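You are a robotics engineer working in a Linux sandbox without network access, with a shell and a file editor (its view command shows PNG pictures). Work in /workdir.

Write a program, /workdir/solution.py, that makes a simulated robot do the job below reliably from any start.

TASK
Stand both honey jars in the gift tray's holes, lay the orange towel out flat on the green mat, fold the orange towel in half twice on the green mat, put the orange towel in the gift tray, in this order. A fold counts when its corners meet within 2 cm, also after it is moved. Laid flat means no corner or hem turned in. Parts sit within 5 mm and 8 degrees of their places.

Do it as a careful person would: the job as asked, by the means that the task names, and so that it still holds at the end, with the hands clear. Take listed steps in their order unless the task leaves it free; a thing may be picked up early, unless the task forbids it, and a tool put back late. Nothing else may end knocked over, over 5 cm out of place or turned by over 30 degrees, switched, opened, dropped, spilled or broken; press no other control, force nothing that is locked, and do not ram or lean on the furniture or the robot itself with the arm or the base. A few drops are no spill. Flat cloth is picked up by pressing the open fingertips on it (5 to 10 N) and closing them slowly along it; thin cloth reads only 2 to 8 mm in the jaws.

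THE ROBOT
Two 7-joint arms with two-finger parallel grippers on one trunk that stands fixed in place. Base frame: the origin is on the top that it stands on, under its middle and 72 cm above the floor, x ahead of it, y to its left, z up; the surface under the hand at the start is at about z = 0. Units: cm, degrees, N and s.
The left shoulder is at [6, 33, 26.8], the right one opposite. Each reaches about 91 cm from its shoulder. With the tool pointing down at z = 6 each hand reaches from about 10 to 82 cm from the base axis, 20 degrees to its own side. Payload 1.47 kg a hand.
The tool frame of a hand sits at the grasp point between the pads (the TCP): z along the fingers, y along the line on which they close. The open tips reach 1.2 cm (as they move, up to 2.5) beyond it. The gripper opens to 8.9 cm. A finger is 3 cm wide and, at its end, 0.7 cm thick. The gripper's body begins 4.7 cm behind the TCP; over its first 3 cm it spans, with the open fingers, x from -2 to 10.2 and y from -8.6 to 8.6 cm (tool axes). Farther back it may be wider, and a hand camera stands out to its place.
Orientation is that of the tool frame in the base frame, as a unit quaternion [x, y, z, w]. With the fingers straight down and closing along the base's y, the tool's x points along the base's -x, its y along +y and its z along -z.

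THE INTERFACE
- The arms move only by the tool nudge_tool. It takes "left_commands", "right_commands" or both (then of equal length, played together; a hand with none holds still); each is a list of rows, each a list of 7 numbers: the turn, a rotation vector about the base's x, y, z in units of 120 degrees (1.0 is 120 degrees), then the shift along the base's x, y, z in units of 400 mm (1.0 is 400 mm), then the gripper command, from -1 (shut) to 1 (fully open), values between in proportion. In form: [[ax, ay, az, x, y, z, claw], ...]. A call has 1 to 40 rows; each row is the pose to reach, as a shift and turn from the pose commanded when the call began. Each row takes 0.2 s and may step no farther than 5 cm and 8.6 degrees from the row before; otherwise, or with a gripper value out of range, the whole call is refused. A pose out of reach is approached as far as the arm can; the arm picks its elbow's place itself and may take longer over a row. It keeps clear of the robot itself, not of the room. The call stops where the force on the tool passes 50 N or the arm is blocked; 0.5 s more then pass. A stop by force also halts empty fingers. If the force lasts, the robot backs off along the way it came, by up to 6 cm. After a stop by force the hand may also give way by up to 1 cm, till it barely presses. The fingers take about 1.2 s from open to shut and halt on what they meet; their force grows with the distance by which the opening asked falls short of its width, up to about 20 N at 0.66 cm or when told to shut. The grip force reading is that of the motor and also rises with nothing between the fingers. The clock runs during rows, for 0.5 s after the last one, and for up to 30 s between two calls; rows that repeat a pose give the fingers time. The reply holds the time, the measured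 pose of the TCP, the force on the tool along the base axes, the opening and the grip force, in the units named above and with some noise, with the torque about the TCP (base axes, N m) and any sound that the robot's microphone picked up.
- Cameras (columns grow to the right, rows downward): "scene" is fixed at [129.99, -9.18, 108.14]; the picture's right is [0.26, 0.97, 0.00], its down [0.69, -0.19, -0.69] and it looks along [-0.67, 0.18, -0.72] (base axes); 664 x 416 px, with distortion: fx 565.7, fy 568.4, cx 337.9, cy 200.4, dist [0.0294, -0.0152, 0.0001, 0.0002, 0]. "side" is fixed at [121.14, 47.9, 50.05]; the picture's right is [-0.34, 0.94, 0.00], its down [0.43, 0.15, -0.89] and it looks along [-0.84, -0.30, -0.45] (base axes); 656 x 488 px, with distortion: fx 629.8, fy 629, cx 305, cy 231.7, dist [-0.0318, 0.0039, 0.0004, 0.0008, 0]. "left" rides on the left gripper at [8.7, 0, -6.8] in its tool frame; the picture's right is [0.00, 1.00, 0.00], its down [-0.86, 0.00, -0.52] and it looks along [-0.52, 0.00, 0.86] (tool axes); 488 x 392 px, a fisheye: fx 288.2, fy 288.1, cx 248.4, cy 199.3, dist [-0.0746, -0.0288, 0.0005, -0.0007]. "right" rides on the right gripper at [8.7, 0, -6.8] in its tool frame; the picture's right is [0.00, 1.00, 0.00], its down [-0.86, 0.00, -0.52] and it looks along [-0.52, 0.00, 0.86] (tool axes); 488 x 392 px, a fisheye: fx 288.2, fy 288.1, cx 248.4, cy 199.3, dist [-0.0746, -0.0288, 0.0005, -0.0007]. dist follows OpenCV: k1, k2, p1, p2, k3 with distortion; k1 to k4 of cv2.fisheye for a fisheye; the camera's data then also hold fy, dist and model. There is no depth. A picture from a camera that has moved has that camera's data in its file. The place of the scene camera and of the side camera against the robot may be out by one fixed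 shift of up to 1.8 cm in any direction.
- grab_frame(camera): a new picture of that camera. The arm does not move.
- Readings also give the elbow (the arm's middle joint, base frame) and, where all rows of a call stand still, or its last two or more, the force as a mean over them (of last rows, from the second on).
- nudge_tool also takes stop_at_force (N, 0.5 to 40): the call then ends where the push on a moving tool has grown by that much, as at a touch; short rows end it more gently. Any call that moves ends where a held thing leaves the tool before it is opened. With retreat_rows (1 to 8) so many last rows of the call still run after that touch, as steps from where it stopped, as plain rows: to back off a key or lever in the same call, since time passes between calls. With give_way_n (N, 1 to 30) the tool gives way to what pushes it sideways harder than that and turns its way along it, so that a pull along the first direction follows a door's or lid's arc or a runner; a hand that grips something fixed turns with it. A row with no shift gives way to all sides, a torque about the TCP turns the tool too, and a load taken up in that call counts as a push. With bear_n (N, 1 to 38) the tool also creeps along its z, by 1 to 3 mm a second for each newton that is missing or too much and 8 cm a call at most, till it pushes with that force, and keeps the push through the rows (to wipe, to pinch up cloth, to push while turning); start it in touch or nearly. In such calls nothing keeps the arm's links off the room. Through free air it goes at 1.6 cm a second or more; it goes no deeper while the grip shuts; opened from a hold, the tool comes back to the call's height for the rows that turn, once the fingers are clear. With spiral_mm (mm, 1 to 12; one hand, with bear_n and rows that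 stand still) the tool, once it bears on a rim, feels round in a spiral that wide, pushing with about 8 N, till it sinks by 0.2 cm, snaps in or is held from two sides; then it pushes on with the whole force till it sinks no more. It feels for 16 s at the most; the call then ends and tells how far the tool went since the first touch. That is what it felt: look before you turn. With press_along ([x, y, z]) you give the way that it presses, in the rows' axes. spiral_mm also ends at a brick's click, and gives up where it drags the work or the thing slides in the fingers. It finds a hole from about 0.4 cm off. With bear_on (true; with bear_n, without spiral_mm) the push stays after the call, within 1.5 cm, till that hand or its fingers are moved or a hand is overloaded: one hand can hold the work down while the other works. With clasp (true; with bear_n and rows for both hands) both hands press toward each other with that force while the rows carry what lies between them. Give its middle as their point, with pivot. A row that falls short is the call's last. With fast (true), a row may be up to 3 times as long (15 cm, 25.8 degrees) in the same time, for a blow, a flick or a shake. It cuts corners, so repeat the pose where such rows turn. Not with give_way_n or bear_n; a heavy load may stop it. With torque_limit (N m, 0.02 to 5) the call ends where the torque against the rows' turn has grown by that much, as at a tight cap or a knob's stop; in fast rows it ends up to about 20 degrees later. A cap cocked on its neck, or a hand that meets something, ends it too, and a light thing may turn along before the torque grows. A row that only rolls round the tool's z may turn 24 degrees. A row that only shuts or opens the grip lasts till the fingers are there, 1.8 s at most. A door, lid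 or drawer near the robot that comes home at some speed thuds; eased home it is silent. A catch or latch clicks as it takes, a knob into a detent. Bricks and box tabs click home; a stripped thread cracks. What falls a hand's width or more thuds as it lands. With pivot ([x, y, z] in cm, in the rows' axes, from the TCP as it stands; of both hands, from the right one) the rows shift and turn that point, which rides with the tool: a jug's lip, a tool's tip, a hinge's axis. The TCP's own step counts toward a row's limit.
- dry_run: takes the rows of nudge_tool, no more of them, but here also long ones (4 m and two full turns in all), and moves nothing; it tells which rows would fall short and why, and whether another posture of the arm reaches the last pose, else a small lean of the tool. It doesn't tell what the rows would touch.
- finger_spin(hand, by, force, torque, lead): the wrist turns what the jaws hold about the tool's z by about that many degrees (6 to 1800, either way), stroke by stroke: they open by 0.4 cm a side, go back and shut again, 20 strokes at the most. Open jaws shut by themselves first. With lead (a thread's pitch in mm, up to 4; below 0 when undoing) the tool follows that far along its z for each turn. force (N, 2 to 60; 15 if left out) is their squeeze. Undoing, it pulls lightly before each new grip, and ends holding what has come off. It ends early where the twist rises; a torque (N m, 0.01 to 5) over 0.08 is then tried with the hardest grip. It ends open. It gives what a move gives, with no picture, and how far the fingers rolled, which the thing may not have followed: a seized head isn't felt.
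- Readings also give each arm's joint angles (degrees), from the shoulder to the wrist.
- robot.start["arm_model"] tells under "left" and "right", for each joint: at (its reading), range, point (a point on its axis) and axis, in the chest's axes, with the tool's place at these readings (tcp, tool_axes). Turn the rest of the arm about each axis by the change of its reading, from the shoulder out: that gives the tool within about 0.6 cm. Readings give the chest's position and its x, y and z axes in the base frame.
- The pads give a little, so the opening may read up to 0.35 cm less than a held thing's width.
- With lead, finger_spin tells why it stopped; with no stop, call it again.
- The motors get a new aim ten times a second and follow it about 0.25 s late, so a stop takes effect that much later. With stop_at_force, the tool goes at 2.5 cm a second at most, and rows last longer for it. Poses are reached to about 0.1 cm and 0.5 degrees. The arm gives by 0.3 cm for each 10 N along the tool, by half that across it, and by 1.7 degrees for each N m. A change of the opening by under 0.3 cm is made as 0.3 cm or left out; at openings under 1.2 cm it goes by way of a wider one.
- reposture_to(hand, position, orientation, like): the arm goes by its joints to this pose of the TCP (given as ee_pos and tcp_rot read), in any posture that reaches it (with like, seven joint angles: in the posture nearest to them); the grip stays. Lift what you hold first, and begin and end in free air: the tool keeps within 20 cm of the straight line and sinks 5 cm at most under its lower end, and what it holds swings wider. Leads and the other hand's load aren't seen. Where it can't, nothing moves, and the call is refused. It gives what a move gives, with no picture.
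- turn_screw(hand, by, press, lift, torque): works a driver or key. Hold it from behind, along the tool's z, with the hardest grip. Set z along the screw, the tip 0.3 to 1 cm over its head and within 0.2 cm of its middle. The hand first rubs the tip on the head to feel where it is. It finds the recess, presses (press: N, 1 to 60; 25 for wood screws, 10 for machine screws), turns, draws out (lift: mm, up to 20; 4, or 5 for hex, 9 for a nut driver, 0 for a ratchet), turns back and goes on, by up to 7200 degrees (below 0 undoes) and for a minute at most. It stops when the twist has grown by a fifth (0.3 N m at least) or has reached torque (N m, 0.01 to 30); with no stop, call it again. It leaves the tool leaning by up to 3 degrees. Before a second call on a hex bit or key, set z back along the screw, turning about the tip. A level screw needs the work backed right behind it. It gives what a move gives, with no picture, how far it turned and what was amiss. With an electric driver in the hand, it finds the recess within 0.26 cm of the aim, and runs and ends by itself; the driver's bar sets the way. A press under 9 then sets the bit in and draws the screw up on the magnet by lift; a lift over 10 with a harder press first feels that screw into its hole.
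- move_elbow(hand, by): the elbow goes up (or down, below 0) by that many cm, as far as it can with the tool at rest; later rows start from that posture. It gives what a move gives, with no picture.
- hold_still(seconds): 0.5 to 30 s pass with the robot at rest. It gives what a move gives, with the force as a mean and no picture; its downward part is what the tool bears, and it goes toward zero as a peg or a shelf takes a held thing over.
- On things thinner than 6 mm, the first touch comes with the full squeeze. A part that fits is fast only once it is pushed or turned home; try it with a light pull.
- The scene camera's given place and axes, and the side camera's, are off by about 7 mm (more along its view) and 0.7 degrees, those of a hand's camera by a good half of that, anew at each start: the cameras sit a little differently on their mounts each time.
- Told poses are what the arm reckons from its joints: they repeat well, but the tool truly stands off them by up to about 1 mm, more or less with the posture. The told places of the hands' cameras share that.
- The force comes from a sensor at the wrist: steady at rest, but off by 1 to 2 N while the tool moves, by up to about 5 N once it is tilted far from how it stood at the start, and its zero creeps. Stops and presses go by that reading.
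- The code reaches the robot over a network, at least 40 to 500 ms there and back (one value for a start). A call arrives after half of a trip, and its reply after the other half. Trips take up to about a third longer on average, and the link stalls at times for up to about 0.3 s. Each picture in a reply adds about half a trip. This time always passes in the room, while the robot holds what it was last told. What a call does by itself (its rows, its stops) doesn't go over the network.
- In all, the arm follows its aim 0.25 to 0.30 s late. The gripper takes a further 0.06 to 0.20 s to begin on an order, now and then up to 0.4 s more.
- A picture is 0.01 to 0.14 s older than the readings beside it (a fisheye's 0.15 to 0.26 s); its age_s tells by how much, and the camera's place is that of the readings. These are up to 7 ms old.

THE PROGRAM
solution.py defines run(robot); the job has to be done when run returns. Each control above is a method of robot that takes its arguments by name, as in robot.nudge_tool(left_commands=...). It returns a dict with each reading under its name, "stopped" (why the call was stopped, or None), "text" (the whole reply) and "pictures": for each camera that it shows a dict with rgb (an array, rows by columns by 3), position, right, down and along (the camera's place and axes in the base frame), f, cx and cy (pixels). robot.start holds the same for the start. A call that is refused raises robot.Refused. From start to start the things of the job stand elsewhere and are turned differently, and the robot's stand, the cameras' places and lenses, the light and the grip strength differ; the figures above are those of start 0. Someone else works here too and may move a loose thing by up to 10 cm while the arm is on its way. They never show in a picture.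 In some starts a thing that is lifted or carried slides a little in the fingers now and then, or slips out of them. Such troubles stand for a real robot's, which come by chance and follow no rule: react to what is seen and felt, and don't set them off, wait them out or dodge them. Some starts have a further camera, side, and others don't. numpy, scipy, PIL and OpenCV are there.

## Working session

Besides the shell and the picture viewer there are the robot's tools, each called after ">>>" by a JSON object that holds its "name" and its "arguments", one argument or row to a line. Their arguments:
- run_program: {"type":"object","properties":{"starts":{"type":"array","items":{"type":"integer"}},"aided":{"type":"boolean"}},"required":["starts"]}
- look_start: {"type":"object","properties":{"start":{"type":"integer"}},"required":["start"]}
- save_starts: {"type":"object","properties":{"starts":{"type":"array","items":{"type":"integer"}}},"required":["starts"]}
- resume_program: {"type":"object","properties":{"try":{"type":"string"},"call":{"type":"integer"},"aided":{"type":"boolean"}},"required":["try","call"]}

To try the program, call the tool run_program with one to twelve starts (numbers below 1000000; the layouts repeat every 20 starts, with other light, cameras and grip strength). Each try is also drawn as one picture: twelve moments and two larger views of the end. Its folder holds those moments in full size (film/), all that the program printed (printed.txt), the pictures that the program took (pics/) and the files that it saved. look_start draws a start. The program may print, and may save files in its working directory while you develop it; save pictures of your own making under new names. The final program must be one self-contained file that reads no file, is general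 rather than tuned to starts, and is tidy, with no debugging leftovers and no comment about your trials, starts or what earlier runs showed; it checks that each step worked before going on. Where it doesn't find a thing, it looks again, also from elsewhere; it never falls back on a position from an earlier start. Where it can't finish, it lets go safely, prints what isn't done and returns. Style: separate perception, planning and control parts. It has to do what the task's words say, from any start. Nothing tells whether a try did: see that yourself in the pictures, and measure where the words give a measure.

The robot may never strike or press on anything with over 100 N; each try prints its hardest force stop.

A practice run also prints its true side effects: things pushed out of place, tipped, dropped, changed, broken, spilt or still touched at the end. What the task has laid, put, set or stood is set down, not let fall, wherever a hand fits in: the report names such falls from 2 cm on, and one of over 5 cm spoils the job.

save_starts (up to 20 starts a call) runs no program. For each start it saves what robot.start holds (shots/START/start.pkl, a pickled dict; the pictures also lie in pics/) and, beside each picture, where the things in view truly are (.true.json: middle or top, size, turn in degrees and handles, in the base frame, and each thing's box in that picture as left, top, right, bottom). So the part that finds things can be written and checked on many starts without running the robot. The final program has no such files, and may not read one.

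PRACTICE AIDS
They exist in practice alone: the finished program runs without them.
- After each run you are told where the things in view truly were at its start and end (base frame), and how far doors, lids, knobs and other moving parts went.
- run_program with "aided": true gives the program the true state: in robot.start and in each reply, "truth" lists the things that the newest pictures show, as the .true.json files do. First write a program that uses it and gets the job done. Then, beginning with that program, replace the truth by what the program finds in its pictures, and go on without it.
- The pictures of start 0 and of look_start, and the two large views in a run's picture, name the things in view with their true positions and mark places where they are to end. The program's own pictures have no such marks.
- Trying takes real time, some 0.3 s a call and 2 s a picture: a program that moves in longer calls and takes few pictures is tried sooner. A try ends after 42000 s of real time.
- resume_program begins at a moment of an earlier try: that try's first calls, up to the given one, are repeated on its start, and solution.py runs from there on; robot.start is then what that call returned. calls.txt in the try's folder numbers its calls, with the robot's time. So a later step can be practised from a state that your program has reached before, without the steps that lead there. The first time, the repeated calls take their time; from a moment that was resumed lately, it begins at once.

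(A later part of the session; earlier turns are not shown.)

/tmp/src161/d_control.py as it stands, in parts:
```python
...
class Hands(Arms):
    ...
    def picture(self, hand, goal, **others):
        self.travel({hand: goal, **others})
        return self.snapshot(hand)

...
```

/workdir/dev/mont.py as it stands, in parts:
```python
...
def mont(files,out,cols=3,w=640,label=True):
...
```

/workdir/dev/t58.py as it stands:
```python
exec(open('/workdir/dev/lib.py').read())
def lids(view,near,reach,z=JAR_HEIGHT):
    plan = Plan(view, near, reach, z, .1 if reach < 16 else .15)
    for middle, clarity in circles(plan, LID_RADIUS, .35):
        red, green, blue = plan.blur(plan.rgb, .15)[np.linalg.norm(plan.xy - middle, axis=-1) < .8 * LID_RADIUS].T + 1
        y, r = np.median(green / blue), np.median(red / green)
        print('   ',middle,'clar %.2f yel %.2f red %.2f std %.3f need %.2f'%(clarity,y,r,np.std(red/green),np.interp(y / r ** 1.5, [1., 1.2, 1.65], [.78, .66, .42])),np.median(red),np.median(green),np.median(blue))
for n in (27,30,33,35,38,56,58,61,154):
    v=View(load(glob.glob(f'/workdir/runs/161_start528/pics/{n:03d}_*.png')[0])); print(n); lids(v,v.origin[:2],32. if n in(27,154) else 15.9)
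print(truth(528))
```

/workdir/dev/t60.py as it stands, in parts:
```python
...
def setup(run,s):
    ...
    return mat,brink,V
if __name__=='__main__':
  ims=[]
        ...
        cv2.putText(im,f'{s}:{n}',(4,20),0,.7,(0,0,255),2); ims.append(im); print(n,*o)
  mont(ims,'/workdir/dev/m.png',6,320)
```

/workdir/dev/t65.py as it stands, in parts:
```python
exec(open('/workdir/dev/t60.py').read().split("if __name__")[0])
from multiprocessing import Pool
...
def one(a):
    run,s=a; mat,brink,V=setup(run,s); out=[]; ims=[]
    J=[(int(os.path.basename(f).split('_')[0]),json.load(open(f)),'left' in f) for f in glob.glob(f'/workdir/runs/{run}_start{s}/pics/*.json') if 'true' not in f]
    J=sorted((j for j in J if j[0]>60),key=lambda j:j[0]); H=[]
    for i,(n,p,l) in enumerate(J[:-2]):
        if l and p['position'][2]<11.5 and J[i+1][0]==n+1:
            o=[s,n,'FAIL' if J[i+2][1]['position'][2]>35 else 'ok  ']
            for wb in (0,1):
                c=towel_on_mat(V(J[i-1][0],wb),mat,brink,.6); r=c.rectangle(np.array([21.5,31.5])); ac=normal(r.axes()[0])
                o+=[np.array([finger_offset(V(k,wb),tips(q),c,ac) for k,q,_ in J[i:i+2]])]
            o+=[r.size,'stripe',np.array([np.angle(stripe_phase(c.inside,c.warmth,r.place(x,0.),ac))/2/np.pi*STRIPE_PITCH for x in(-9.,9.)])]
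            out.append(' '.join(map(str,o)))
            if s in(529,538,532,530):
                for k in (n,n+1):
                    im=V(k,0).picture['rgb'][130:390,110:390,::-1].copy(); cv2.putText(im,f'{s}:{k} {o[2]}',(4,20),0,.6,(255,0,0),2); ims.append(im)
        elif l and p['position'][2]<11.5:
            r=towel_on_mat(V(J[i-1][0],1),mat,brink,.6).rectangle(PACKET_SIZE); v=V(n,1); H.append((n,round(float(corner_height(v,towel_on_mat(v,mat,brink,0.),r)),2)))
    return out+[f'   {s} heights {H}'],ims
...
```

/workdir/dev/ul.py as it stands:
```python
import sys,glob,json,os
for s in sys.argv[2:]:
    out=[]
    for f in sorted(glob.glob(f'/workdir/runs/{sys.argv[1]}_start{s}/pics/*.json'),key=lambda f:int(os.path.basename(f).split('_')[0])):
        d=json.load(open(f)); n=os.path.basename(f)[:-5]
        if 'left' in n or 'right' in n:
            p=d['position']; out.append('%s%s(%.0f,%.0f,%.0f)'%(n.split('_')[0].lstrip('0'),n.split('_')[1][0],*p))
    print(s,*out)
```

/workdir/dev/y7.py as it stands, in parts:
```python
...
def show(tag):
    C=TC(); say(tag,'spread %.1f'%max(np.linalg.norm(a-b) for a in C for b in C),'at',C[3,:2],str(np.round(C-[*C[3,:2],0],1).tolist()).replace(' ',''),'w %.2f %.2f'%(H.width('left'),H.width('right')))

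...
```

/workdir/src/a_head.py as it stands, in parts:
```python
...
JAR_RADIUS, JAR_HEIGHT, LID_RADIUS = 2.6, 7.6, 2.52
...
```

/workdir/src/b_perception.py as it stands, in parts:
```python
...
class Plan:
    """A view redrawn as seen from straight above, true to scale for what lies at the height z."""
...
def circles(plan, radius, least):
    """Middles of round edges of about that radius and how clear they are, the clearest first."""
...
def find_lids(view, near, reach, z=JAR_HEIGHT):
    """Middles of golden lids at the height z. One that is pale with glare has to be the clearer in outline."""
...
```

>>> {"name": "run_program", "arguments": {
  "starts": [528,537,540,541,542,543,544,545,546,547,548,549]
}}

```text
start 528: the program ran to its end; ended at 1039 s after 399 calls; force stops 0; side effects: none; picture: runs/164_start528/film.png
truly, at the start (base frame, cm): little honey jar middle [33.8, 18.6, 3.8], turned 128.0 degrees; little honey jar middle [35.5, 29.6, 3.8], turned 92.0 degrees; orange towel middle [44.5, -22.0, 2.1], its own corners [[33.7, -31.2, 0.6], [35.2, -22.8, 0.1], [56.4, -16.7, 0.7], [40.2, -26.2, 5.6]], 20% lying open; green mat top [35.0, 10.5, 0.0], turned 90.0 degrees; gift tray top [42.5, 48.0, 0.5], turned 90.0 degrees; gift tray middle [39.0, 48.0, 1.8], turned 90.0 degrees
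truly, at the end (base frame, cm): little honey jar middle [25.0, 54.8, 4.3], turned -157.0 degrees; little honey jar middle [24.8, 40.8, 4.3], turned 92.0 degrees; orange towel middle [43.0, 48.1, 1.0], its own corners [[33.6, 39.9, 0.6], [33.2, 39.9, 1.3], [34.1, 39.0, 0.8], [33.9, 39.3, 0.6]], 26% lying open; green mat top [35.0, 10.5, 0.0], turned 90.0 degrees; gift tray top [42.5, 48.0, 0.5], turned 90.0 degrees; gift tray middle [39.0, 48.0, 1.8], turned 90.0 degrees

start 537: the program ran to its end; ended at 1640 s after 596 calls; force stops 0; side effects: none; picture: runs/164_start537/film.png
truly, at the start (base frame, cm): little honey jar middle [18.4, 22.1, 3.8], turned 60.0 degrees; little honey jar middle [24.8, 31.5, 3.8], turned 77.0 degrees; orange towel middle [29.5, -17.0, 2.1], its own corners [[18.7, -26.2, 0.6], [20.3, -17.8, 0.1], [41.4, -11.7, 0.7], [25.2, -21.2, 5.6]], 20% lying open; green mat top [20.0, 15.5, 0.0], turned 90.0 degrees; gift tray top [27.5, 53.0, 0.5], turned 90.0 degrees; gift tray middle [24.0, 53.0, 1.8], turned 90.0 degrees
truly, at the end (base frame, cm): little honey jar middle [9.9, 59.9, 4.3], turned -177.0 degrees; little honey jar middle [9.7, 45.9, 4.3], turned 155.0 degrees; orange towel middle [35.1, 14.8, -0.5], its own corners [[47.0, -6.2, -5.8], [21.1, -5.9, 1.4], [20.2, 29.5, 0.1], [47.8, 35.9, -4.4]], 78% lying open; green mat top [20.0, 15.5, 0.0], turned 90.0 degrees; gift tray top [27.5, 53.0, 0.5], turned 90.0 degrees; gift tray middle [24.0, 53.0, 1.8], turned 90.0 degrees
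Starting the towel anew, because the towel did not open out
Starting the towel anew, because the fingers are empty
Starting the towel anew, because the fingers do not get down to the cloth
Starting the towel anew, because the hands do not hold a long hem
Starting the towel anew, because stopped in row 18 (left hand): the arm was blocked (arm near the robot's body); the commanded pose is now the measured one
Not done, because it takes too long: lay the towel flat, fold it twice and put it in the tray

start 540: the program ran to its end; ended at 811 s after 287 calls; force stops 0; side effects: none; picture: runs/164_start540/film.png
truly, at the start (base frame, cm): little honey jar middle [42.1, 20.3, 3.8], turned 66.0 degrees; little honey jar middle [42.7, 30.6, 3.8], turned 115.0 degrees; orange towel middle [49.5, -22.0, 2.1], its own corners [[38.7, -31.2, 0.6], [40.3, -22.8, 0.1], [61.4, -16.7, 0.7], [45.3, -26.1, 5.6]], 20% lying open; green mat top [40.0, 10.5, 0.0], turned 90.0 degrees; gift tray top [47.4, 48.0, 0.5], turned 90.0 degrees; gift tray middle [44.0, 48.0, 1.8], turned 90.0 degrees
truly, at the end (base frame, cm): little honey jar middle [29.9, 40.9, 4.3], turned 87.0 degrees; little honey jar middle [29.9, 54.9, 4.3], turned -153.0 degrees; orange towel middle [47.5, 48.4, 0.9], its own corners [[37.7, 40.4, 0.6], [37.8, 40.4, 1.5], [38.1, 39.7, 1.1], [38.0, 39.9, 0.6]], 26% lying open; green mat top [40.0, 10.5, 0.0], turned 90.0 degrees; gift tray top [47.5, 48.0, 0.5], turned 90.0 degrees; gift tray middle [44.0, 48.0, 1.8], turned 90.0 degrees

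start 541: the program ran to its end; ended at 1635 s after 586 calls; force stops 0; side effects: none; picture: runs/164_start541/film.png
truly, at the start (base frame, cm): little honey jar middle [32.7, 19.0, 3.8], turned 65.0 degrees; little honey jar middle [39.1, 28.3, 3.8], turned 114.0 degrees; orange towel middle [44.5, -22.0, 2.1], its own corners [[33.7, -31.2, 0.6], [35.2, -22.8, 0.1], [56.4, -16.7, 0.7], [40.2, -26.2, 5.6]], 20% lying open; green mat top [35.0, 10.5, 0.0], turned 90.0 degrees; gift tray top [42.5, 48.0, 0.5], turned 90.0 degrees; gift tray middle [39.0, 48.0, 1.8], turned 90.0 degrees
truly, at the end (base frame, cm): little honey jar middle [25.0, 40.9, 4.3], turned 115.0 degrees; little honey jar middle [25.1, 55.0, 4.3], turned 156.0 degrees; orange towel middle [35.0, -5.0, 1.2], its own corners [[43.4, 2.6, 0.6], [40.2, -23.8, 0.2], [38.7, -2.0, 1.1], [28.4, 11.3, 1.7]], 42% lying open; green mat top [35.0, 10.5, 0.0], turned 90.0 degrees; gift tray top [42.5, 48.0, 0.5], turned 90.0 degrees; gift tray middle [39.1, 48.0, 1.8], turned 90.0 degrees
Starting the towel anew, because the towel did not open out
Starting the towel anew, because the hands do not hold a long hem
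Starting the towel anew, because the fingers are empty
Starting the towel anew, because the corners of the folds do not meet
Not done, because it takes too long: lay the towel flat, fold it twice and put it in the tray

start 542: the program ran to its end; ended at 447 s after 234 calls; force stops 0; side effects: none; picture: runs/164_start542/film.png
truly, at the start (base frame, cm): little honey jar middle [45.1, 14.2, 3.8], turned 58.0 degrees; little honey jar middle [41.0, 26.5, 3.8], turned 93.0 degrees; orange towel middle [49.5, -27.0, 2.1], its own corners [[38.7, -36.2, 0.6], [40.2, -27.8, 0.1], [61.4, -21.7, 0.7], [45.2, -31.2, 5.6]], 20% lying open; green mat top [40.0, 5.5, 0.0], turned 90.0 degrees; gift tray top [47.5, 43.0, 0.5], turned 90.0 degrees; gift tray middle [44.0, 43.0, 1.8], turned 90.0 degrees
truly, at the end (base frame, cm): little honey jar middle [42.4, 20.8, 3.8], turned 61.0 degrees; little honey jar middle [40.9, 26.6, 3.8], turned 92.0 degrees; orange towel middle [49.5, -27.0, 2.1], its own corners [[38.7, -36.2, 0.6], [40.2, -27.8, 0.1], [61.4, -21.7, 0.7], [45.2, -31.2, 5.6]], 20% lying open; green mat top [40.0, 5.5, 0.0], turned 90.0 degrees; gift tray top [47.5, 43.0, 0.5], turned 90.0 degrees; gift tray middle [44.0, 43.0, 1.8], turned 90.0 degrees
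Not done, because a jar does not stand in its hole: stand both jars in the holes; lay the towel flat, fold it twice and put it in the tray

start 543: the program ran to its end; ended at 664 s after 254 calls; force stops 0; side effects: none; picture: runs/164_start543/film.png
truly, at the start (base frame, cm): little honey jar middle [41.7, 14.4, 3.8], turned 93.0 degrees; little honey jar middle [40.9, 25.3, 3.8], turned 125.0 degrees; orange towel middle [49.5, -27.0, 2.1], its own corners [[38.7, -36.2, 0.6], [40.2, -27.8, 0.1], [61.4, -21.7, 0.7], [45.2, -31.2, 5.6]], 20% lying open; green mat top [40.0, 5.5, 0.0], turned 90.0 degrees; gift tray top [47.5, 43.0, 0.5], turned 90.0 degrees; gift tray middle [44.0, 43.0, 1.8], turned 90.0 degrees
truly, at the end (base frame, cm): little honey jar middle [29.8, 49.9, 4.3], turned 171.0 degrees; little honey jar middle [29.8, 35.9, 4.3], turned 144.0 degrees; orange towel middle [48.2, 42.2, 1.3], its own corners [[40.3, 33.1, 1.2], [40.1, 33.3, 0.6], [40.5, 32.9, 0.9], [40.6, 32.7, 1.1]], 23% lying open; green mat top [40.0, 5.5, 0.0], turned 90.0 degrees; gift tray top [47.5, 43.0, 0.5], turned 90.0 degrees; gift tray middle [44.0, 43.0, 1.8], turned 90.0 degrees

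start 544: the program ran to its end; ended at 1626 s after 605 calls; force stops 0; side effects: none; picture: runs/164_start544/film.png
truly, at the start (base frame, cm): little honey jar middle [43.5, 16.2, 3.8], turned 70.0 degrees; little honey jar middle [38.8, 24.8, 3.8], turned 79.0 degrees; orange towel middle [49.5, -27.0, 2.1], its own corners [[38.7, -36.2, 0.6], [40.2, -27.8, 0.1], [61.4, -21.7, 0.7], [45.2, -31.2, 5.6]], 20% lying open; green mat top [40.0, 5.5, 0.0], turned 90.0 degrees; gift tray top [47.5, 43.0, 0.5], turned 90.0 degrees; gift tray middle [44.0, 43.0, 1.8], turned 90.0 degrees
truly, at the end (base frame, cm): little honey jar middle [29.8, 35.9, 4.3], turned 102.0 degrees; little honey jar middle [29.8, 50.0, 4.3], turned 134.0 degrees; orange towel middle [47.5, 42.5, 0.9], its own corners [[38.0, 34.1, 0.9], [38.2, 34.0, 1.0], [38.0, 34.1, 1.9], [37.8, 34.9, 0.6]], 26% lying open; green mat top [40.0, 5.5, 0.0], turned 90.0 degrees; gift tray top [47.5, 43.0, 0.5], turned 90.0 degrees; gift tray middle [44.0, 43.0, 1.8], turned 90.0 degrees
Starting the towel anew, because the fingers are empty
Starting the towel anew, because the towel does not come up evenly
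Not done, because it takes too long: lay the towel flat, fold it twice and put it in the tray

start 545: the program ran to its end; ended at 1610 s after 609 calls; force stops 0; side effects: none; picture: runs/164_start545/film.png
truly, at the start (base frame, cm): little honey jar middle [44.4, 11.8, 3.8], turned 92.0 degrees; little honey jar middle [42.7, 20.5, 3.8], turned 116.0 degrees; orange towel middle [49.5, -27.0, 2.1], its own corners [[38.7, -36.2, 0.6], [40.3, -27.8, 0.1], [61.4, -21.7, 0.7], [45.3, -31.1, 5.6]], 20% lying open; green mat top [40.0, 5.5, 0.0], turned 90.0 degrees; gift tray top [47.4, 43.0, 0.5], turned 90.0 degrees; gift tray middle [44.0, 43.0, 1.8], turned 90.0 degrees
truly, at the end (base frame, cm): little honey jar middle [30.0, 50.0, 4.3], turned 171.0 degrees; little honey jar middle [29.9, 36.0, 4.3], turned 142.0 degrees; orange towel middle [38.8, -2.2, 0.4], its own corners [[29.0, -9.8, 0.3], [29.1, -9.2, 0.1], [29.3, -9.6, 0.2], [29.5, -9.9, 0.3]], 26% lying open; green mat top [40.0, 5.5, 0.0], turned 90.0 degrees; gift tray top [47.5, 43.0, 0.5], turned 90.0 degrees; gift tray middle [44.0, 43.0, 1.8], turned 90.0 degrees
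Starting the towel anew, because the hands do not hold a long hem
Not done, because it takes too long: lay the towel flat, fold it twice and put it in the tray

start 546: the program ran to its end; ended at 1154 s after 406 calls; force stops 0; side effects: none; picture: runs/164_start546/film.png
truly, at the start (base frame, cm): little honey jar middle [44.8, 14.8, 3.8], turned 98.0 degrees; little honey jar middle [43.4, 23.6, 3.8], turned 61.0 degrees; orange towel middle [49.5, -27.0, 2.1], its own corners [[38.7, -36.2, 0.6], [40.2, -27.8, 0.1], [61.4, -21.7, 0.7], [45.2, -31.2, 5.6]], 20% lying open; green mat top [40.0, 5.5, 0.0], turned 90.0 degrees; gift tray top [47.5, 43.0, 0.5], turned 90.0 degrees; gift tray middle [44.0, 43.0, 1.8], turned 90.0 degrees
truly, at the end (base frame, cm): little honey jar middle [30.0, 49.8, 4.3], turned 172.0 degrees; little honey jar middle [29.8, 35.9, 4.3], turned 82.0 degrees; orange towel middle [47.3, 42.3, 1.4], its own corners [[40.0, 33.0, 1.5], [40.6, 33.6, 0.6], [40.7, 33.1, 0.7], [39.8, 32.8, 0.6]], 23% lying open; green mat top [40.0, 5.5, 0.0], turned 90.0 degrees; gift tray top [47.5, 43.0, 0.5], turned 90.0 degrees; gift tray middle [44.0, 43.0, 1.8], turned 90.0 degrees
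Starting the towel anew, because the towel does not come up evenly

start 547: the program ran to its end; ended at 1628 s after 576 calls; force stops 0; side effects: none; picture: runs/164_start547/film.png
truly, at the start (base frame, cm): little honey jar middle [20.7, 20.6, 3.8], turned 114.0 degrees; little honey jar middle [23.7, 31.7, 3.8], turned 69.0 degrees; orange towel middle [29.5, -17.0, 2.1], its own corners [[18.7, -26.2, 0.6], [20.3, -17.8, 0.1], [41.4, -11.7, 0.7], [25.2, -21.2, 5.6]], 20% lying open; green mat top [20.0, 15.5, 0.0], turned 90.0 degrees; gift tray top [27.5, 53.0, 0.5], turned 90.0 degrees; gift tray middle [24.0, 53.0, 1.8], turned 90.0 degrees
truly, at the end (base frame, cm): little honey jar middle [10.3, 59.8, 4.3], turned -123.0 degrees; little honey jar middle [9.9, 46.1, 4.3], turned 132.0 degrees; orange towel middle [28.8, 8.7, 0.2], its own corners [[39.3, 24.6, 0.7], [39.4, -6.9, 0.3], [39.5, -7.0, 0.1], [38.9, 24.9, 0.1]], 51% lying open; green mat top [20.0, 15.5, 0.0], turned 90.0 degrees; gift tray top [27.7, 52.7, 0.5], turned 89.0 degrees; gift tray middle [24.2, 52.8, 1.8], turned 89.0 degrees
Starting the towel anew, because the towel does not come up evenly
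Starting the towel anew, because the towel does not come up evenly
Not done, because it takes too long: lay the towel flat, fold it twice and put it in the tray

start 548: the program ran to its end; ended at 614 s after 236 calls; force stops 0; side effects: none; picture: runs/164_start548/film.png
truly, at the start (base frame, cm): little honey jar middle [33.8, 18.6, 3.8], turned 128.0 degrees; little honey jar middle [35.5, 29.6, 3.8], turned 92.0 degrees; orange towel middle [44.5, -22.0, 2.1], its own corners [[33.7, -31.2, 0.6], [35.3, -22.8, 0.1], [56.4, -16.7, 0.7], [40.3, -26.1, 5.6]], 20% lying open; green mat top [35.0, 10.5, 0.0], turned 90.0 degrees; gift tray top [42.4, 48.0, 0.5], turned 90.0 degrees; gift tray middle [39.0, 48.0, 1.8], turned 90.0 degrees
truly, at the end (base frame, cm): little honey jar middle [24.9, 41.0, 4.3], turned 178.0 degrees; little honey jar middle [24.9, 54.9, 4.3], turned -168.0 degrees; orange towel middle [42.8, 47.7, 0.9], its own corners [[33.6, 39.6, 1.3], [33.2, 39.9, 0.6], [33.1, 39.6, 1.0], [33.2, 39.3, 1.1]], 26% lying open; green mat top [35.0, 10.5, 0.0], turned 90.0 degrees; gift tray top [42.5, 48.0, 0.5], turned 90.0 degrees; gift tray middle [39.0, 48.0, 1.8], turned 90.0 degrees

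start 549: the program ran to its end; ended at 1619 s after 554 calls; force stops 0; side effects: none; picture: runs/164_start549/film.png
truly, at the start (base frame, cm): little honey jar middle [31.9, 21.9, 3.8], turned 71.0 degrees; little honey jar middle [35.3, 31.7, 3.8], turned 54.0 degrees; orange towel middle [39.5, -17.0, 2.1], its own corners [[28.7, -26.2, 0.6], [30.3, -17.8, 0.1], [51.4, -11.7, 0.7], [35.3, -21.1, 5.6]], 20% lying open; green mat top [30.0, 15.5, 0.0], turned 90.0 degrees; gift tray top [37.4, 53.0, 0.5], turned 90.0 degrees; gift tray middle [34.0, 53.0, 1.8], turned 90.0 degrees
truly, at the end (base frame, cm): little honey jar middle [20.4, 59.2, 4.3], turned 156.0 degrees; little honey jar middle [20.2, 45.1, 4.3], turned 104.0 degrees; orange towel middle [38.1, 48.5, 1.3], its own corners [[30.2, 41.8, 1.6], [29.9, 41.5, 0.6], [30.0, 41.5, 0.7], [30.4, 42.0, 1.0]], 23% lying open; green mat top [30.0, 15.5, 0.0], turned 90.0 degrees; gift tray top [37.8, 51.7, 0.5], turned 89.0 degrees; gift tray middle [34.4, 51.8, 1.8], turned 89.0 degrees
Not done, because it takes too long: lay the towel flat, fold it twice and put it in the tray
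```

```bash
cd /workdir; cp /tmp/final_c.py solution.py
```

```text
(no output)
```

```bash
cd /workdir; for s in 542 545 549; do python3 dev/ul.py 164 $s | sed 's/[()]/ /g; s/  / /g' | cut -c1-1500; done; cat > dev/t71.py <<'E'
exec(open('/workdir/dev/t60.py').read().split("if __name__")[0])
mat,brink,V=setup(164,542); ims=[]
N=[int(os.path.basename(f)[:3]) for f in sorted(glob.glob('/workdir/runs/164_start542/pics/*left.png'))]
for n in [n for n in N if n>25][:40]:
    v=V(n,1)
    if v.origin[1]>35: continue
    plan = Plan(v, (42,23), 12., JAR_HEIGHT, .1); print(n,v.origin,[(m,round(float(c),2)) for m,c in circles(plan,LID_RADIUS,.42)],find_lids(v,(42,23),12.))
    im=v.picture['rgb'][:,:,::-1].copy(); cv2.putText(im,f'{n}',(4,20),0,.7,(0,0,255),2); ims.append(im)
ims=ims[:4]
for s in (543,546,549,544):
    f=sorted(glob.glob(f'/workdir/runs/164_start{s}/film/*'))
    f=sorted(glob.glob(f'/workdir/runs/164_start{s}/pics/*left.png'))[-1]; im=cv2.imread(f); cv2.putText(im,f[-26:],(4,20),0,.6,(0,0,255),2); ims.append(im)
mont(ims,'/workdir/dev/m.png',4,420)
E
python3 dev/t71.py
```

```text
542 l 27,17,39 r 35,-14,36 5l 40,12,46 8l 41,-2,42 11l 40,6,46 14l 40,17,40 17r 40,-3,42 19r 41,-3,42 22l 44,43,44 24l 37,55,25 27l 42,20,40 30l 53,11,26 44l 44,43,44 47l 33,35,28 49l 38,46,28 52l 26,51,28 59l 38,46,25 62l 29,59,25 64l 37,55,25 67l 42,20,40 70l 51,18,26 82l 44,43,44 85l 33,35,28 87l 38,46,28 90l 26,51,28 97l 38,46,25 100l 29,59,25 102l 37,55,25 104l 42,20,40 108l 51,18,26 119l 44,43,44 121l 33,35,28 124l 38,46,28 126l 26,51,28 133l 38,46,25 135l 29,59,25 138l 37,55,25 140l 42,20,40 143l 51,18,25 154l 44,42,44 157l 33,35,28 159l 38,46,28 161l 26,51,28 168l 38,46,25 170l 29,59,25 172l 37,55,25 175l 42,20,40 178l 51,18,26 189l 44,43,44 191l 33,35,28 193l 38,46,28 196l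 26,51,28 202l 38,46,25 205l 29,59,25 207l 37,55,25 209l 42,20,40 212l 51,18,25 223l 44,43,44 225l 33,35,28 227l 38,46,28 230l 26,51,28 236l 38,46,25 238l 29,59,25 241l 37,55,25 243l 42,20,40 246l 51,18,26 257l 44,43,44 259l 33,35,28 261l 38,46,28 263l 26,51,28 
545 l 26,18,41 r 30,-9,38 5l 40,12,46 8l 40,-2,42 11l 40,6,46 14l 40,17,40 17r 40,-3,42 19r 40,-3,42 22l 44,43,44 24l 37,55,25 27l 42,20,40 30l 51,6,26 42l 38,46,25 45l 39,37,25 47l 42,20,40 51l 51,18,26 63l 35,29,25 65r 45,-17,44 80l 36,-5,36 91r 36,8,36 93r 36,8,36 111r 34,-20,16 116r 44,-6,36 136l 49,8,42 148l 40,5,46 151l 41,5,46 167l 41,5,46 176l 41,5,46 185l 41,5,46 192l 31,18,36 202r 31,-7,36 213r 31,-7,36 231l 49,8,42 243l 40,5,46 258l 41,5,46 273l 41,6,46 288l 41,6,46 295l 31,18,36 304r 31,-6,36 326r 36,8,36 328r 36,8,36 343r 34,-17,16 348l 44,10,36 364l 49,8,42 376l 40,4,46 378l 41,4,46 392l 41,4,46 401l 42,4,46 409l 42,4,46 416l 31,16,36 426l 31,16,36 435r 31,-9,36 451l 49,8,42 463l 40,5,46 465l 41,5,46 480l 41,5,46 486l 41,5,46 492l 41,5,46 499l 31,17,36 508r 31,-7,36 518r 31,-7,36 529r 31,-7,36 545l 49,8,42 557l 40,5,46 559l 41,5,46 573l 41,5,46 580l 41,5,46 582l 41,5,46 598l 45,-0,37 605l 44,0,38 608l 44,0,10 609r 62,-0,10 625l 48,0,29 644l 39,-1,29 646l 42,4,10 653l 39,-2,29 655l 42,5,10 663l 39,-2,29 665l 42,5,10 667l 39,-1,29 
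549 l 27,34,41 r 38,-3,38 5l 40,12,46 8l 32,9,42 11l 32,16,46 14l 32,27,40 17r 32,8,42 20r 32,8,42 23l 34,53,44 25l 27,53,24 28l 32,30,40 32l 44,36,24 35l 35,23,28 38l 44,31,28 41l 36,40,28 58l 35,-4,28 60l 47,-3,28 63l 46,9,28 78l 35,-4,28 81l 47,-3,28 83l 46,9,28 98l 35,-4,28 100l 47,-3,28 103l 46,9,28 117l 35,-4,28 119l 47,-3,28 122l 46,9,28 136l 35,-4,28 138l 47,-3,28 141l 46,9,28 159l 34,52,44 161l 27,48,28 163l 25,60,28 166l 13,58,28 172l 29,44,24 175l 19,55,24 177l 27,53,24 179l 32,29,40 182l 48,-4,24 185l 35,-4,28 187l 47,-4,28 189l 46,9,28 203l 35,-4,28 205l 47,-3,28 207l 46,9,28 220l 35,-4,28 223l 47,-3,28 225l 46,9,28 238l 35,-4,28 240l 47,-3,28 242l 46,9,28 255l 35,-4,28 258l 47,-3,28 260l 46,9,28 273l 35,-4,28 275l 47,-3,28 277l 46,9,28 294l 34,52,44 296l 27,48,28 298l 25,60,28 301l 13,58,28 307l 29,44,24 309l 19,55,24 311l 27,53,24 313l 32,29,40 317l 48,-4,24 326l 29,44,24 328l 24,68,25 330l 32,29,40 334l 40,19,26 343l 29,60,25 345r 35,-7,44 356l 36,4,36 365r 36,8,36 367r 36,8,36 386l 36,5,36 396r 36,8,36 398r 36,8,36 412r 34,-11,16 417l 44,19,36 433l 39,18,42 444l 34,14,46 450l 34,14,46 472l 34,14,46 478l 34,15,46 485l 34,15,46 488l 34,15,46 505l 40,8,37 512l 39,8,37 515l 39,8,10 516r 57,8,10 533l 43,3,29 552l 35,9,29 554l 38,14,10 556l 35,9,29 558l 34,52,44 560l 39,53,31 562l 35,8,29 582l 39,53,31 592l 39,53,31 602l 39,53,31 
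27 [41.8  19.68 40.47] [(array([40.85, 26.62]), 0.97), (array([45.05, 14.4 ]), 0.95), (array([31.74, 32.29]), 0.46)] [array([45.05, 14.4 ])]
30 [52.88 10.77 26.16] [(array([45.07, 14.32]), 0.96)] [array([45.07, 14.32])]
47 [33.25 34.88 28.4 ] [] []
67 [41.83 19.67 40.39] [(array([40.85, 26.61]), 0.97), (array([42.32, 20.85]), 0.96), (array([31.8 , 32.21]), 0.46)] [array([42.32, 20.85])]
70 [50.56 18.15 26.22] [(array([40.93, 26.58]), 0.97), (array([42.34, 20.85]), 0.96)] [array([40.93, 26.58]), array([42.34, 20.85])]
85 [33.18 34.93 28.48] [] []
104 [41.78 19.55 40.51] [(array([40.86, 26.7 ]), 0.97), (array([42.33, 20.89]), 0.97), (array([31.73, 32.22]), 0.47)] [array([42.33, 20.89])]
108 [50.54 18.29 26.14] [(array([40.95, 26.63]), 0.97), (array([42.35, 20.86]), 0.96)] [array([40.95, 26.63]), array([42.35, 20.86])]
121 [33.13 34.82 28.47] [] []
140 [41.8  19.58 40.44] [(array([40.85, 26.71]), 0.98), (array([42.32, 20.9 ]), 0.97), (array([31.79, 32.26]), 0.44)] [array([42.32, 20.9 ])]
143 [50.67 18.35 26.12] [(array([40.94, 26.64]), 0.97), (array([42.35, 20.85]), 0.96)] [array([40.94, 26.64]), array([42.35, 20.85])]
157 [33.12 34.97 28.45] [] []
175 [41.81 19.58 40.47] [(array([40.87, 26.71]), 0.97), (array([42.33, 20.88]), 0.97), (array([31.79, 32.28]), 0.48)] [array([42.33, 20.88])]
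178 [50.55 18.21 26.27] [(array([40.94, 26.63]), 0.97), (array([42.35, 20.85]), 0.96)] [array([40.94, 26.63]), array([42.35, 20.85])]
191 [33.27 35.   28.6 ] [] []
```

View /workdir/dev/m.png

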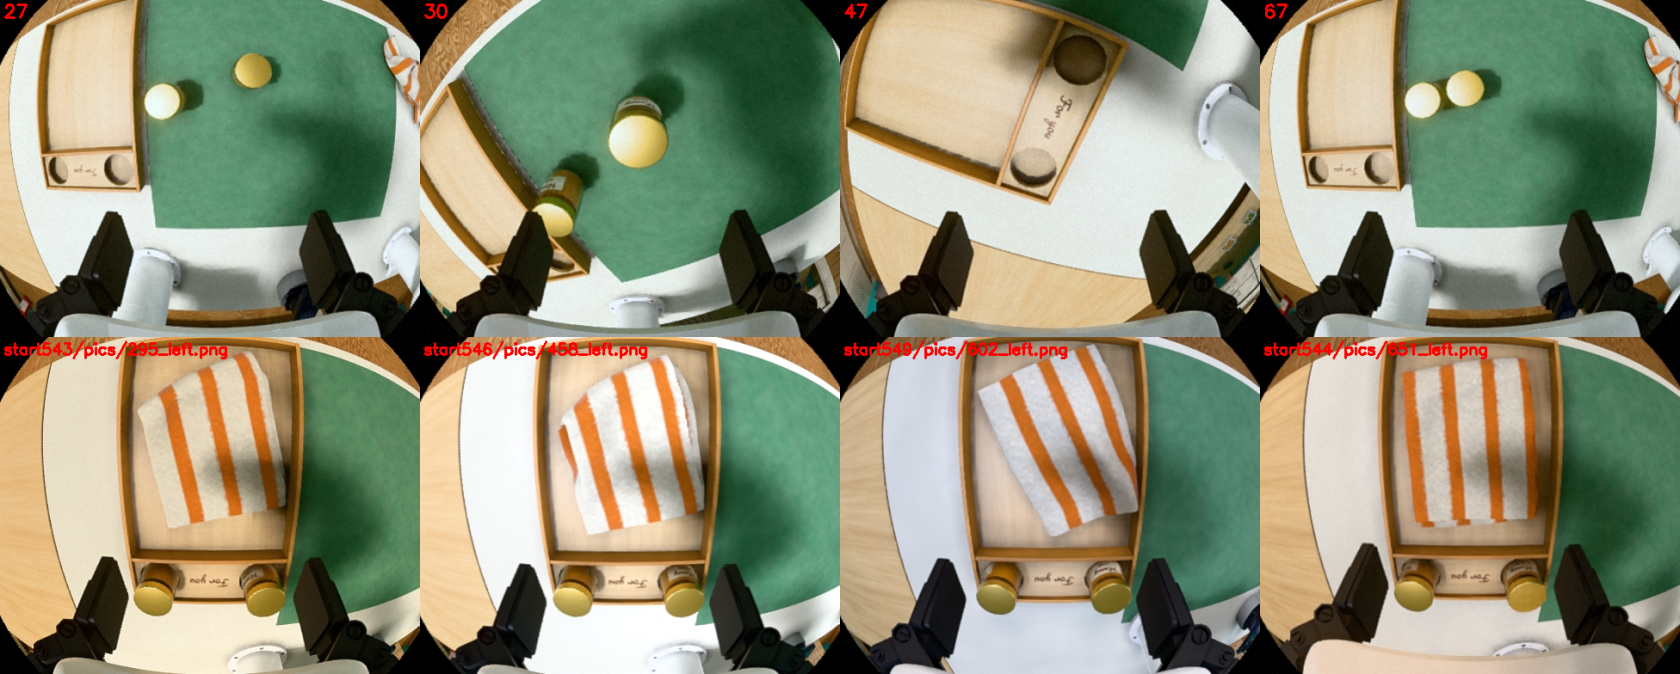

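```bash
cd /workdir; cat > dev/t72.py <<'E'
exec(open('/workdir/dev/t60.py').read().split("if __name__")[0])
exec(open('/workdir/dev/t58.py').read().split('\n',1)[1].split('for n in')[0])
ims=[]
for s,N in ((549,(28,32,35,38,41,179,182,185,187,189)),(542,(27,67))):
    mat,brink,V=setup(164,s)
    for n in N:
        print(s,n)
        for wb in (1,0):
            v=V(n,wb); plan=Plan(v,v.origin[:2],15.9,JAR_HEIGHT,.1)
            for middle, clarity in circles(plan, LID_RADIUS, .6)[:1]: lids(v,middle,4.)
        if n in(32,182,187): im=V(n,1).picture['rgb'][:,:,::-1].copy(); cv2.putText(im,f'{s}:{n}',(4,20),0,.7,(0,0,255),2); ims.append(im[:,48:440])
for s in (543,546,549,528,540,548):
    mat,brink,V=setup(164,s)
    N=[int(os.path.basename(f)[:3]) for f in sorted(glob.glob(f'/workdir/runs/164_start{s}/pics/*left.png'))][-6:]
    tr=[n for n in N if abs(V(n,0).origin[2]-31)<1 and V(n,0).origin[1]>mat.middle[1]+30]
    for n in ([n for n in N if n>tr[0]] if s in(543,546,549) else tr[1:]):
        v=V(n,1); im=show(Plan(v,v.origin[:2]-[1,0],16,.8,.08)); cv2.putText(im,f'{s}:{n}',(4,20),0,.7,(0,0,255),2); ims.append(im)
mont(ims,'/workdir/dev/m.png',7,260)
E
python3 dev/t72.py; sed -e 's/R=P.map(one,.*/R=P.map(one,[(164,s) for s in (528,540,541,543,544,545,546,547,548,549)],1)/' -e 's/if s in(529,538,532,530)/if s in(544,546,547,541)/' -e 's#dev/m.png#dev/m2.png#' dev/t65.py > dev/t73.py; python3 dev/t73.py
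```

```text
549 28
    [35.26 31.59] clar 0.96 yel 1.71 red 1.24 std 0.073 need 0.64 251.4065 202.11174 117.6804
    [35.26 31.59] clar 0.96 yel 1.66 red 1.12 std 0.027 need 0.55 225.57951 202.00714 121.73795
549 32
    [35.35 31.72] clar 0.94 yel 3.15 red 1.33 std 0.019 need 0.42 134.6068 101.18756 32.0953
    [35.35 31.72] clar 0.94 yel 2.99 red 1.19 std 0.018 need 0.42 120.37578 101.1991 33.89238
549 35
    [35.35 31.73] clar 0.96 yel 1.28 red 1.00 std 0.045 need 0.62 256.0 254.98291 199.82874
    [35.33 31.73] clar 0.96 yel 1.23 red 1.00 std 0.036 need 0.65 255.76134 255.00835 207.27115
549 38
    [31.93 21.92] clar 0.94 yel 3.36 red 1.32 std 0.008 need 0.42 141.11446 107.20965 31.859472
    [31.93 21.92] clar 0.94 yel 3.18 red 1.18 std 0.007 need 0.42 126.130356 107.22706 33.764065
549 41
    [35.31 31.68] clar 0.93 yel 2.75 red 1.33 std 0.015 need 0.42 147.33354 110.589516 40.276054
    [35.31 31.68] clar 0.93 yel 2.62 red 1.19 std 0.014 need 0.42 131.44102 110.58923 42.277023
549 179
    [31.84 21.83] clar 0.93 yel 2.28 red 1.31 std 0.017 need 0.49 178.76602 136.02205 59.770447
    [31.84 21.83] clar 0.93 yel 2.20 red 1.17 std 0.016 need 0.42 159.7517 136.03667 61.852554
549 182
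    [40.64  2.62] clar 0.96 yel 1.64 red 1.13 std 0.111 need 0.57 255.82132 227.1499 138.24155
    [40.64  2.62] clar 0.96 yel 1.58 red 1.10 std 0.053 need 0.57 250.12877 227.41373 143.37717
549 185
    [40.73  2.52] clar 0.92 yel 1.93 red 1.28 std 0.049 need 0.59 212.40982 165.51778 85.82266
    [40.73  2.52] clar 0.92 yel 1.86 red 1.14 std 0.022 need 0.48 189.47485 165.47426 88.84748
549 187
    [40.66  2.64] clar 0.94 yel 1.57 red 1.14 std 0.089 need 0.61 255.89966 223.743 142.38763
    [40.66  2.64] clar 0.94 yel 1.52 red 1.10 std 0.033 need 0.59 245.11818 223.6984 147.32431
549 189
    [40.67  2.51] clar 0.92 yel 2.82 red 1.33 std 0.011 need 0.42 148.93593 111.41538 39.503822
    [40.67  2.51] clar 0.92 yel 2.69 red 1.19 std 0.009 need 0.42 132.9347 111.413734 41.501236
542 27
    [40.85 26.62] clar 0.98 yel 1.07 red 0.97 std 0.025 need 0.71 238.1217 246.33615 230.7966
    [40.85 26.62] clar 0.98 yel 1.13 red 1.04 std 0.027 need 0.74 255.11884 246.33743 218.3842
542 67
    [40.85 26.62] clar 0.98 yel 1.07 red 1.00 std 0.023 need 0.74 237.00304 237.59355 221.83028
    [40.85 26.62] clar 0.98 yel 1.13 red 1.07 std 0.025 need 0.77 253.99602 237.59111 209.82933
528 349 ok   [-0.12 -0.11] [-0.12 -0.11] [21.48 31.79] stripe [0.83 0.68]
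   528 heights [(389, 0.73)]
540 240 ok   [-0.2  -0.03] [-0.2  -0.03] [21.42 31.75] stripe [0.85 0.63]
   540 heights [(280, 0.87)]
541 492 ok   [-0.09  0.01] [-0.08  0.01] [21.46 31.64] stripe [0.86 0.77]
   541 heights [(531, 0.3)]
543 191 ok   [-0.05  0.16] [-0.05  0.16] [21.43 31.57] stripe [-0.83 -0.82]
   543 heights [(232, 1.35), (242, 0.66)]
544 445 FAIL [0.01 0.09] [0.01 0.09] [21.34 31.66] stripe [-0.75 -0.88]
544 566 ok   [-0.01  0.06] [-0.01  0.06] [21.33 31.55] stripe [0.97 0.83]
   544 heights [(604, 1.49), (613, 1.28), (623, 1.29)]
545 608 ok   [0.05 0.23] [0.05 0.22] [21.49 31.78] stripe [-0.78 -0.96]
   545 heights [(646, 1.6), (655, 1.32)]
546 202 FAIL [-0.15 -0.26] [-0.14 -0.26] [21.4  31.89] stripe [0.77 0.59]
546 329 ok   [-0.06 -0.03] [-0.06 -0.03] [21.4  31.59] stripe [-0.81 -0.86]
   546 heights [(368, 1.72), (378, 1.33), (387, 1.57), (396, 1.25)]
547 284 FAIL [0.06 0.13] [0.06 0.13] [21.51 31.78] stripe [-0.76 -0.8 ]
547 452 FAIL [0.03 0.18] [0.03 0.19] [21.61 31.74] stripe [-0.78 -0.97]
   547 heights []
548 185 ok   [-0.06  0.15] [-0.06  0.15] [21.47 31.64] stripe [-0.86 -0.81]
   548 heights [(226, 1.32), (236, 0.75)]
549 515 ok   [-0.07  0.11] [-0.07  0.11] [21.48 31.64] stripe [-0.74 -0.81]
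   549 heights [(554, 0.66)]
```

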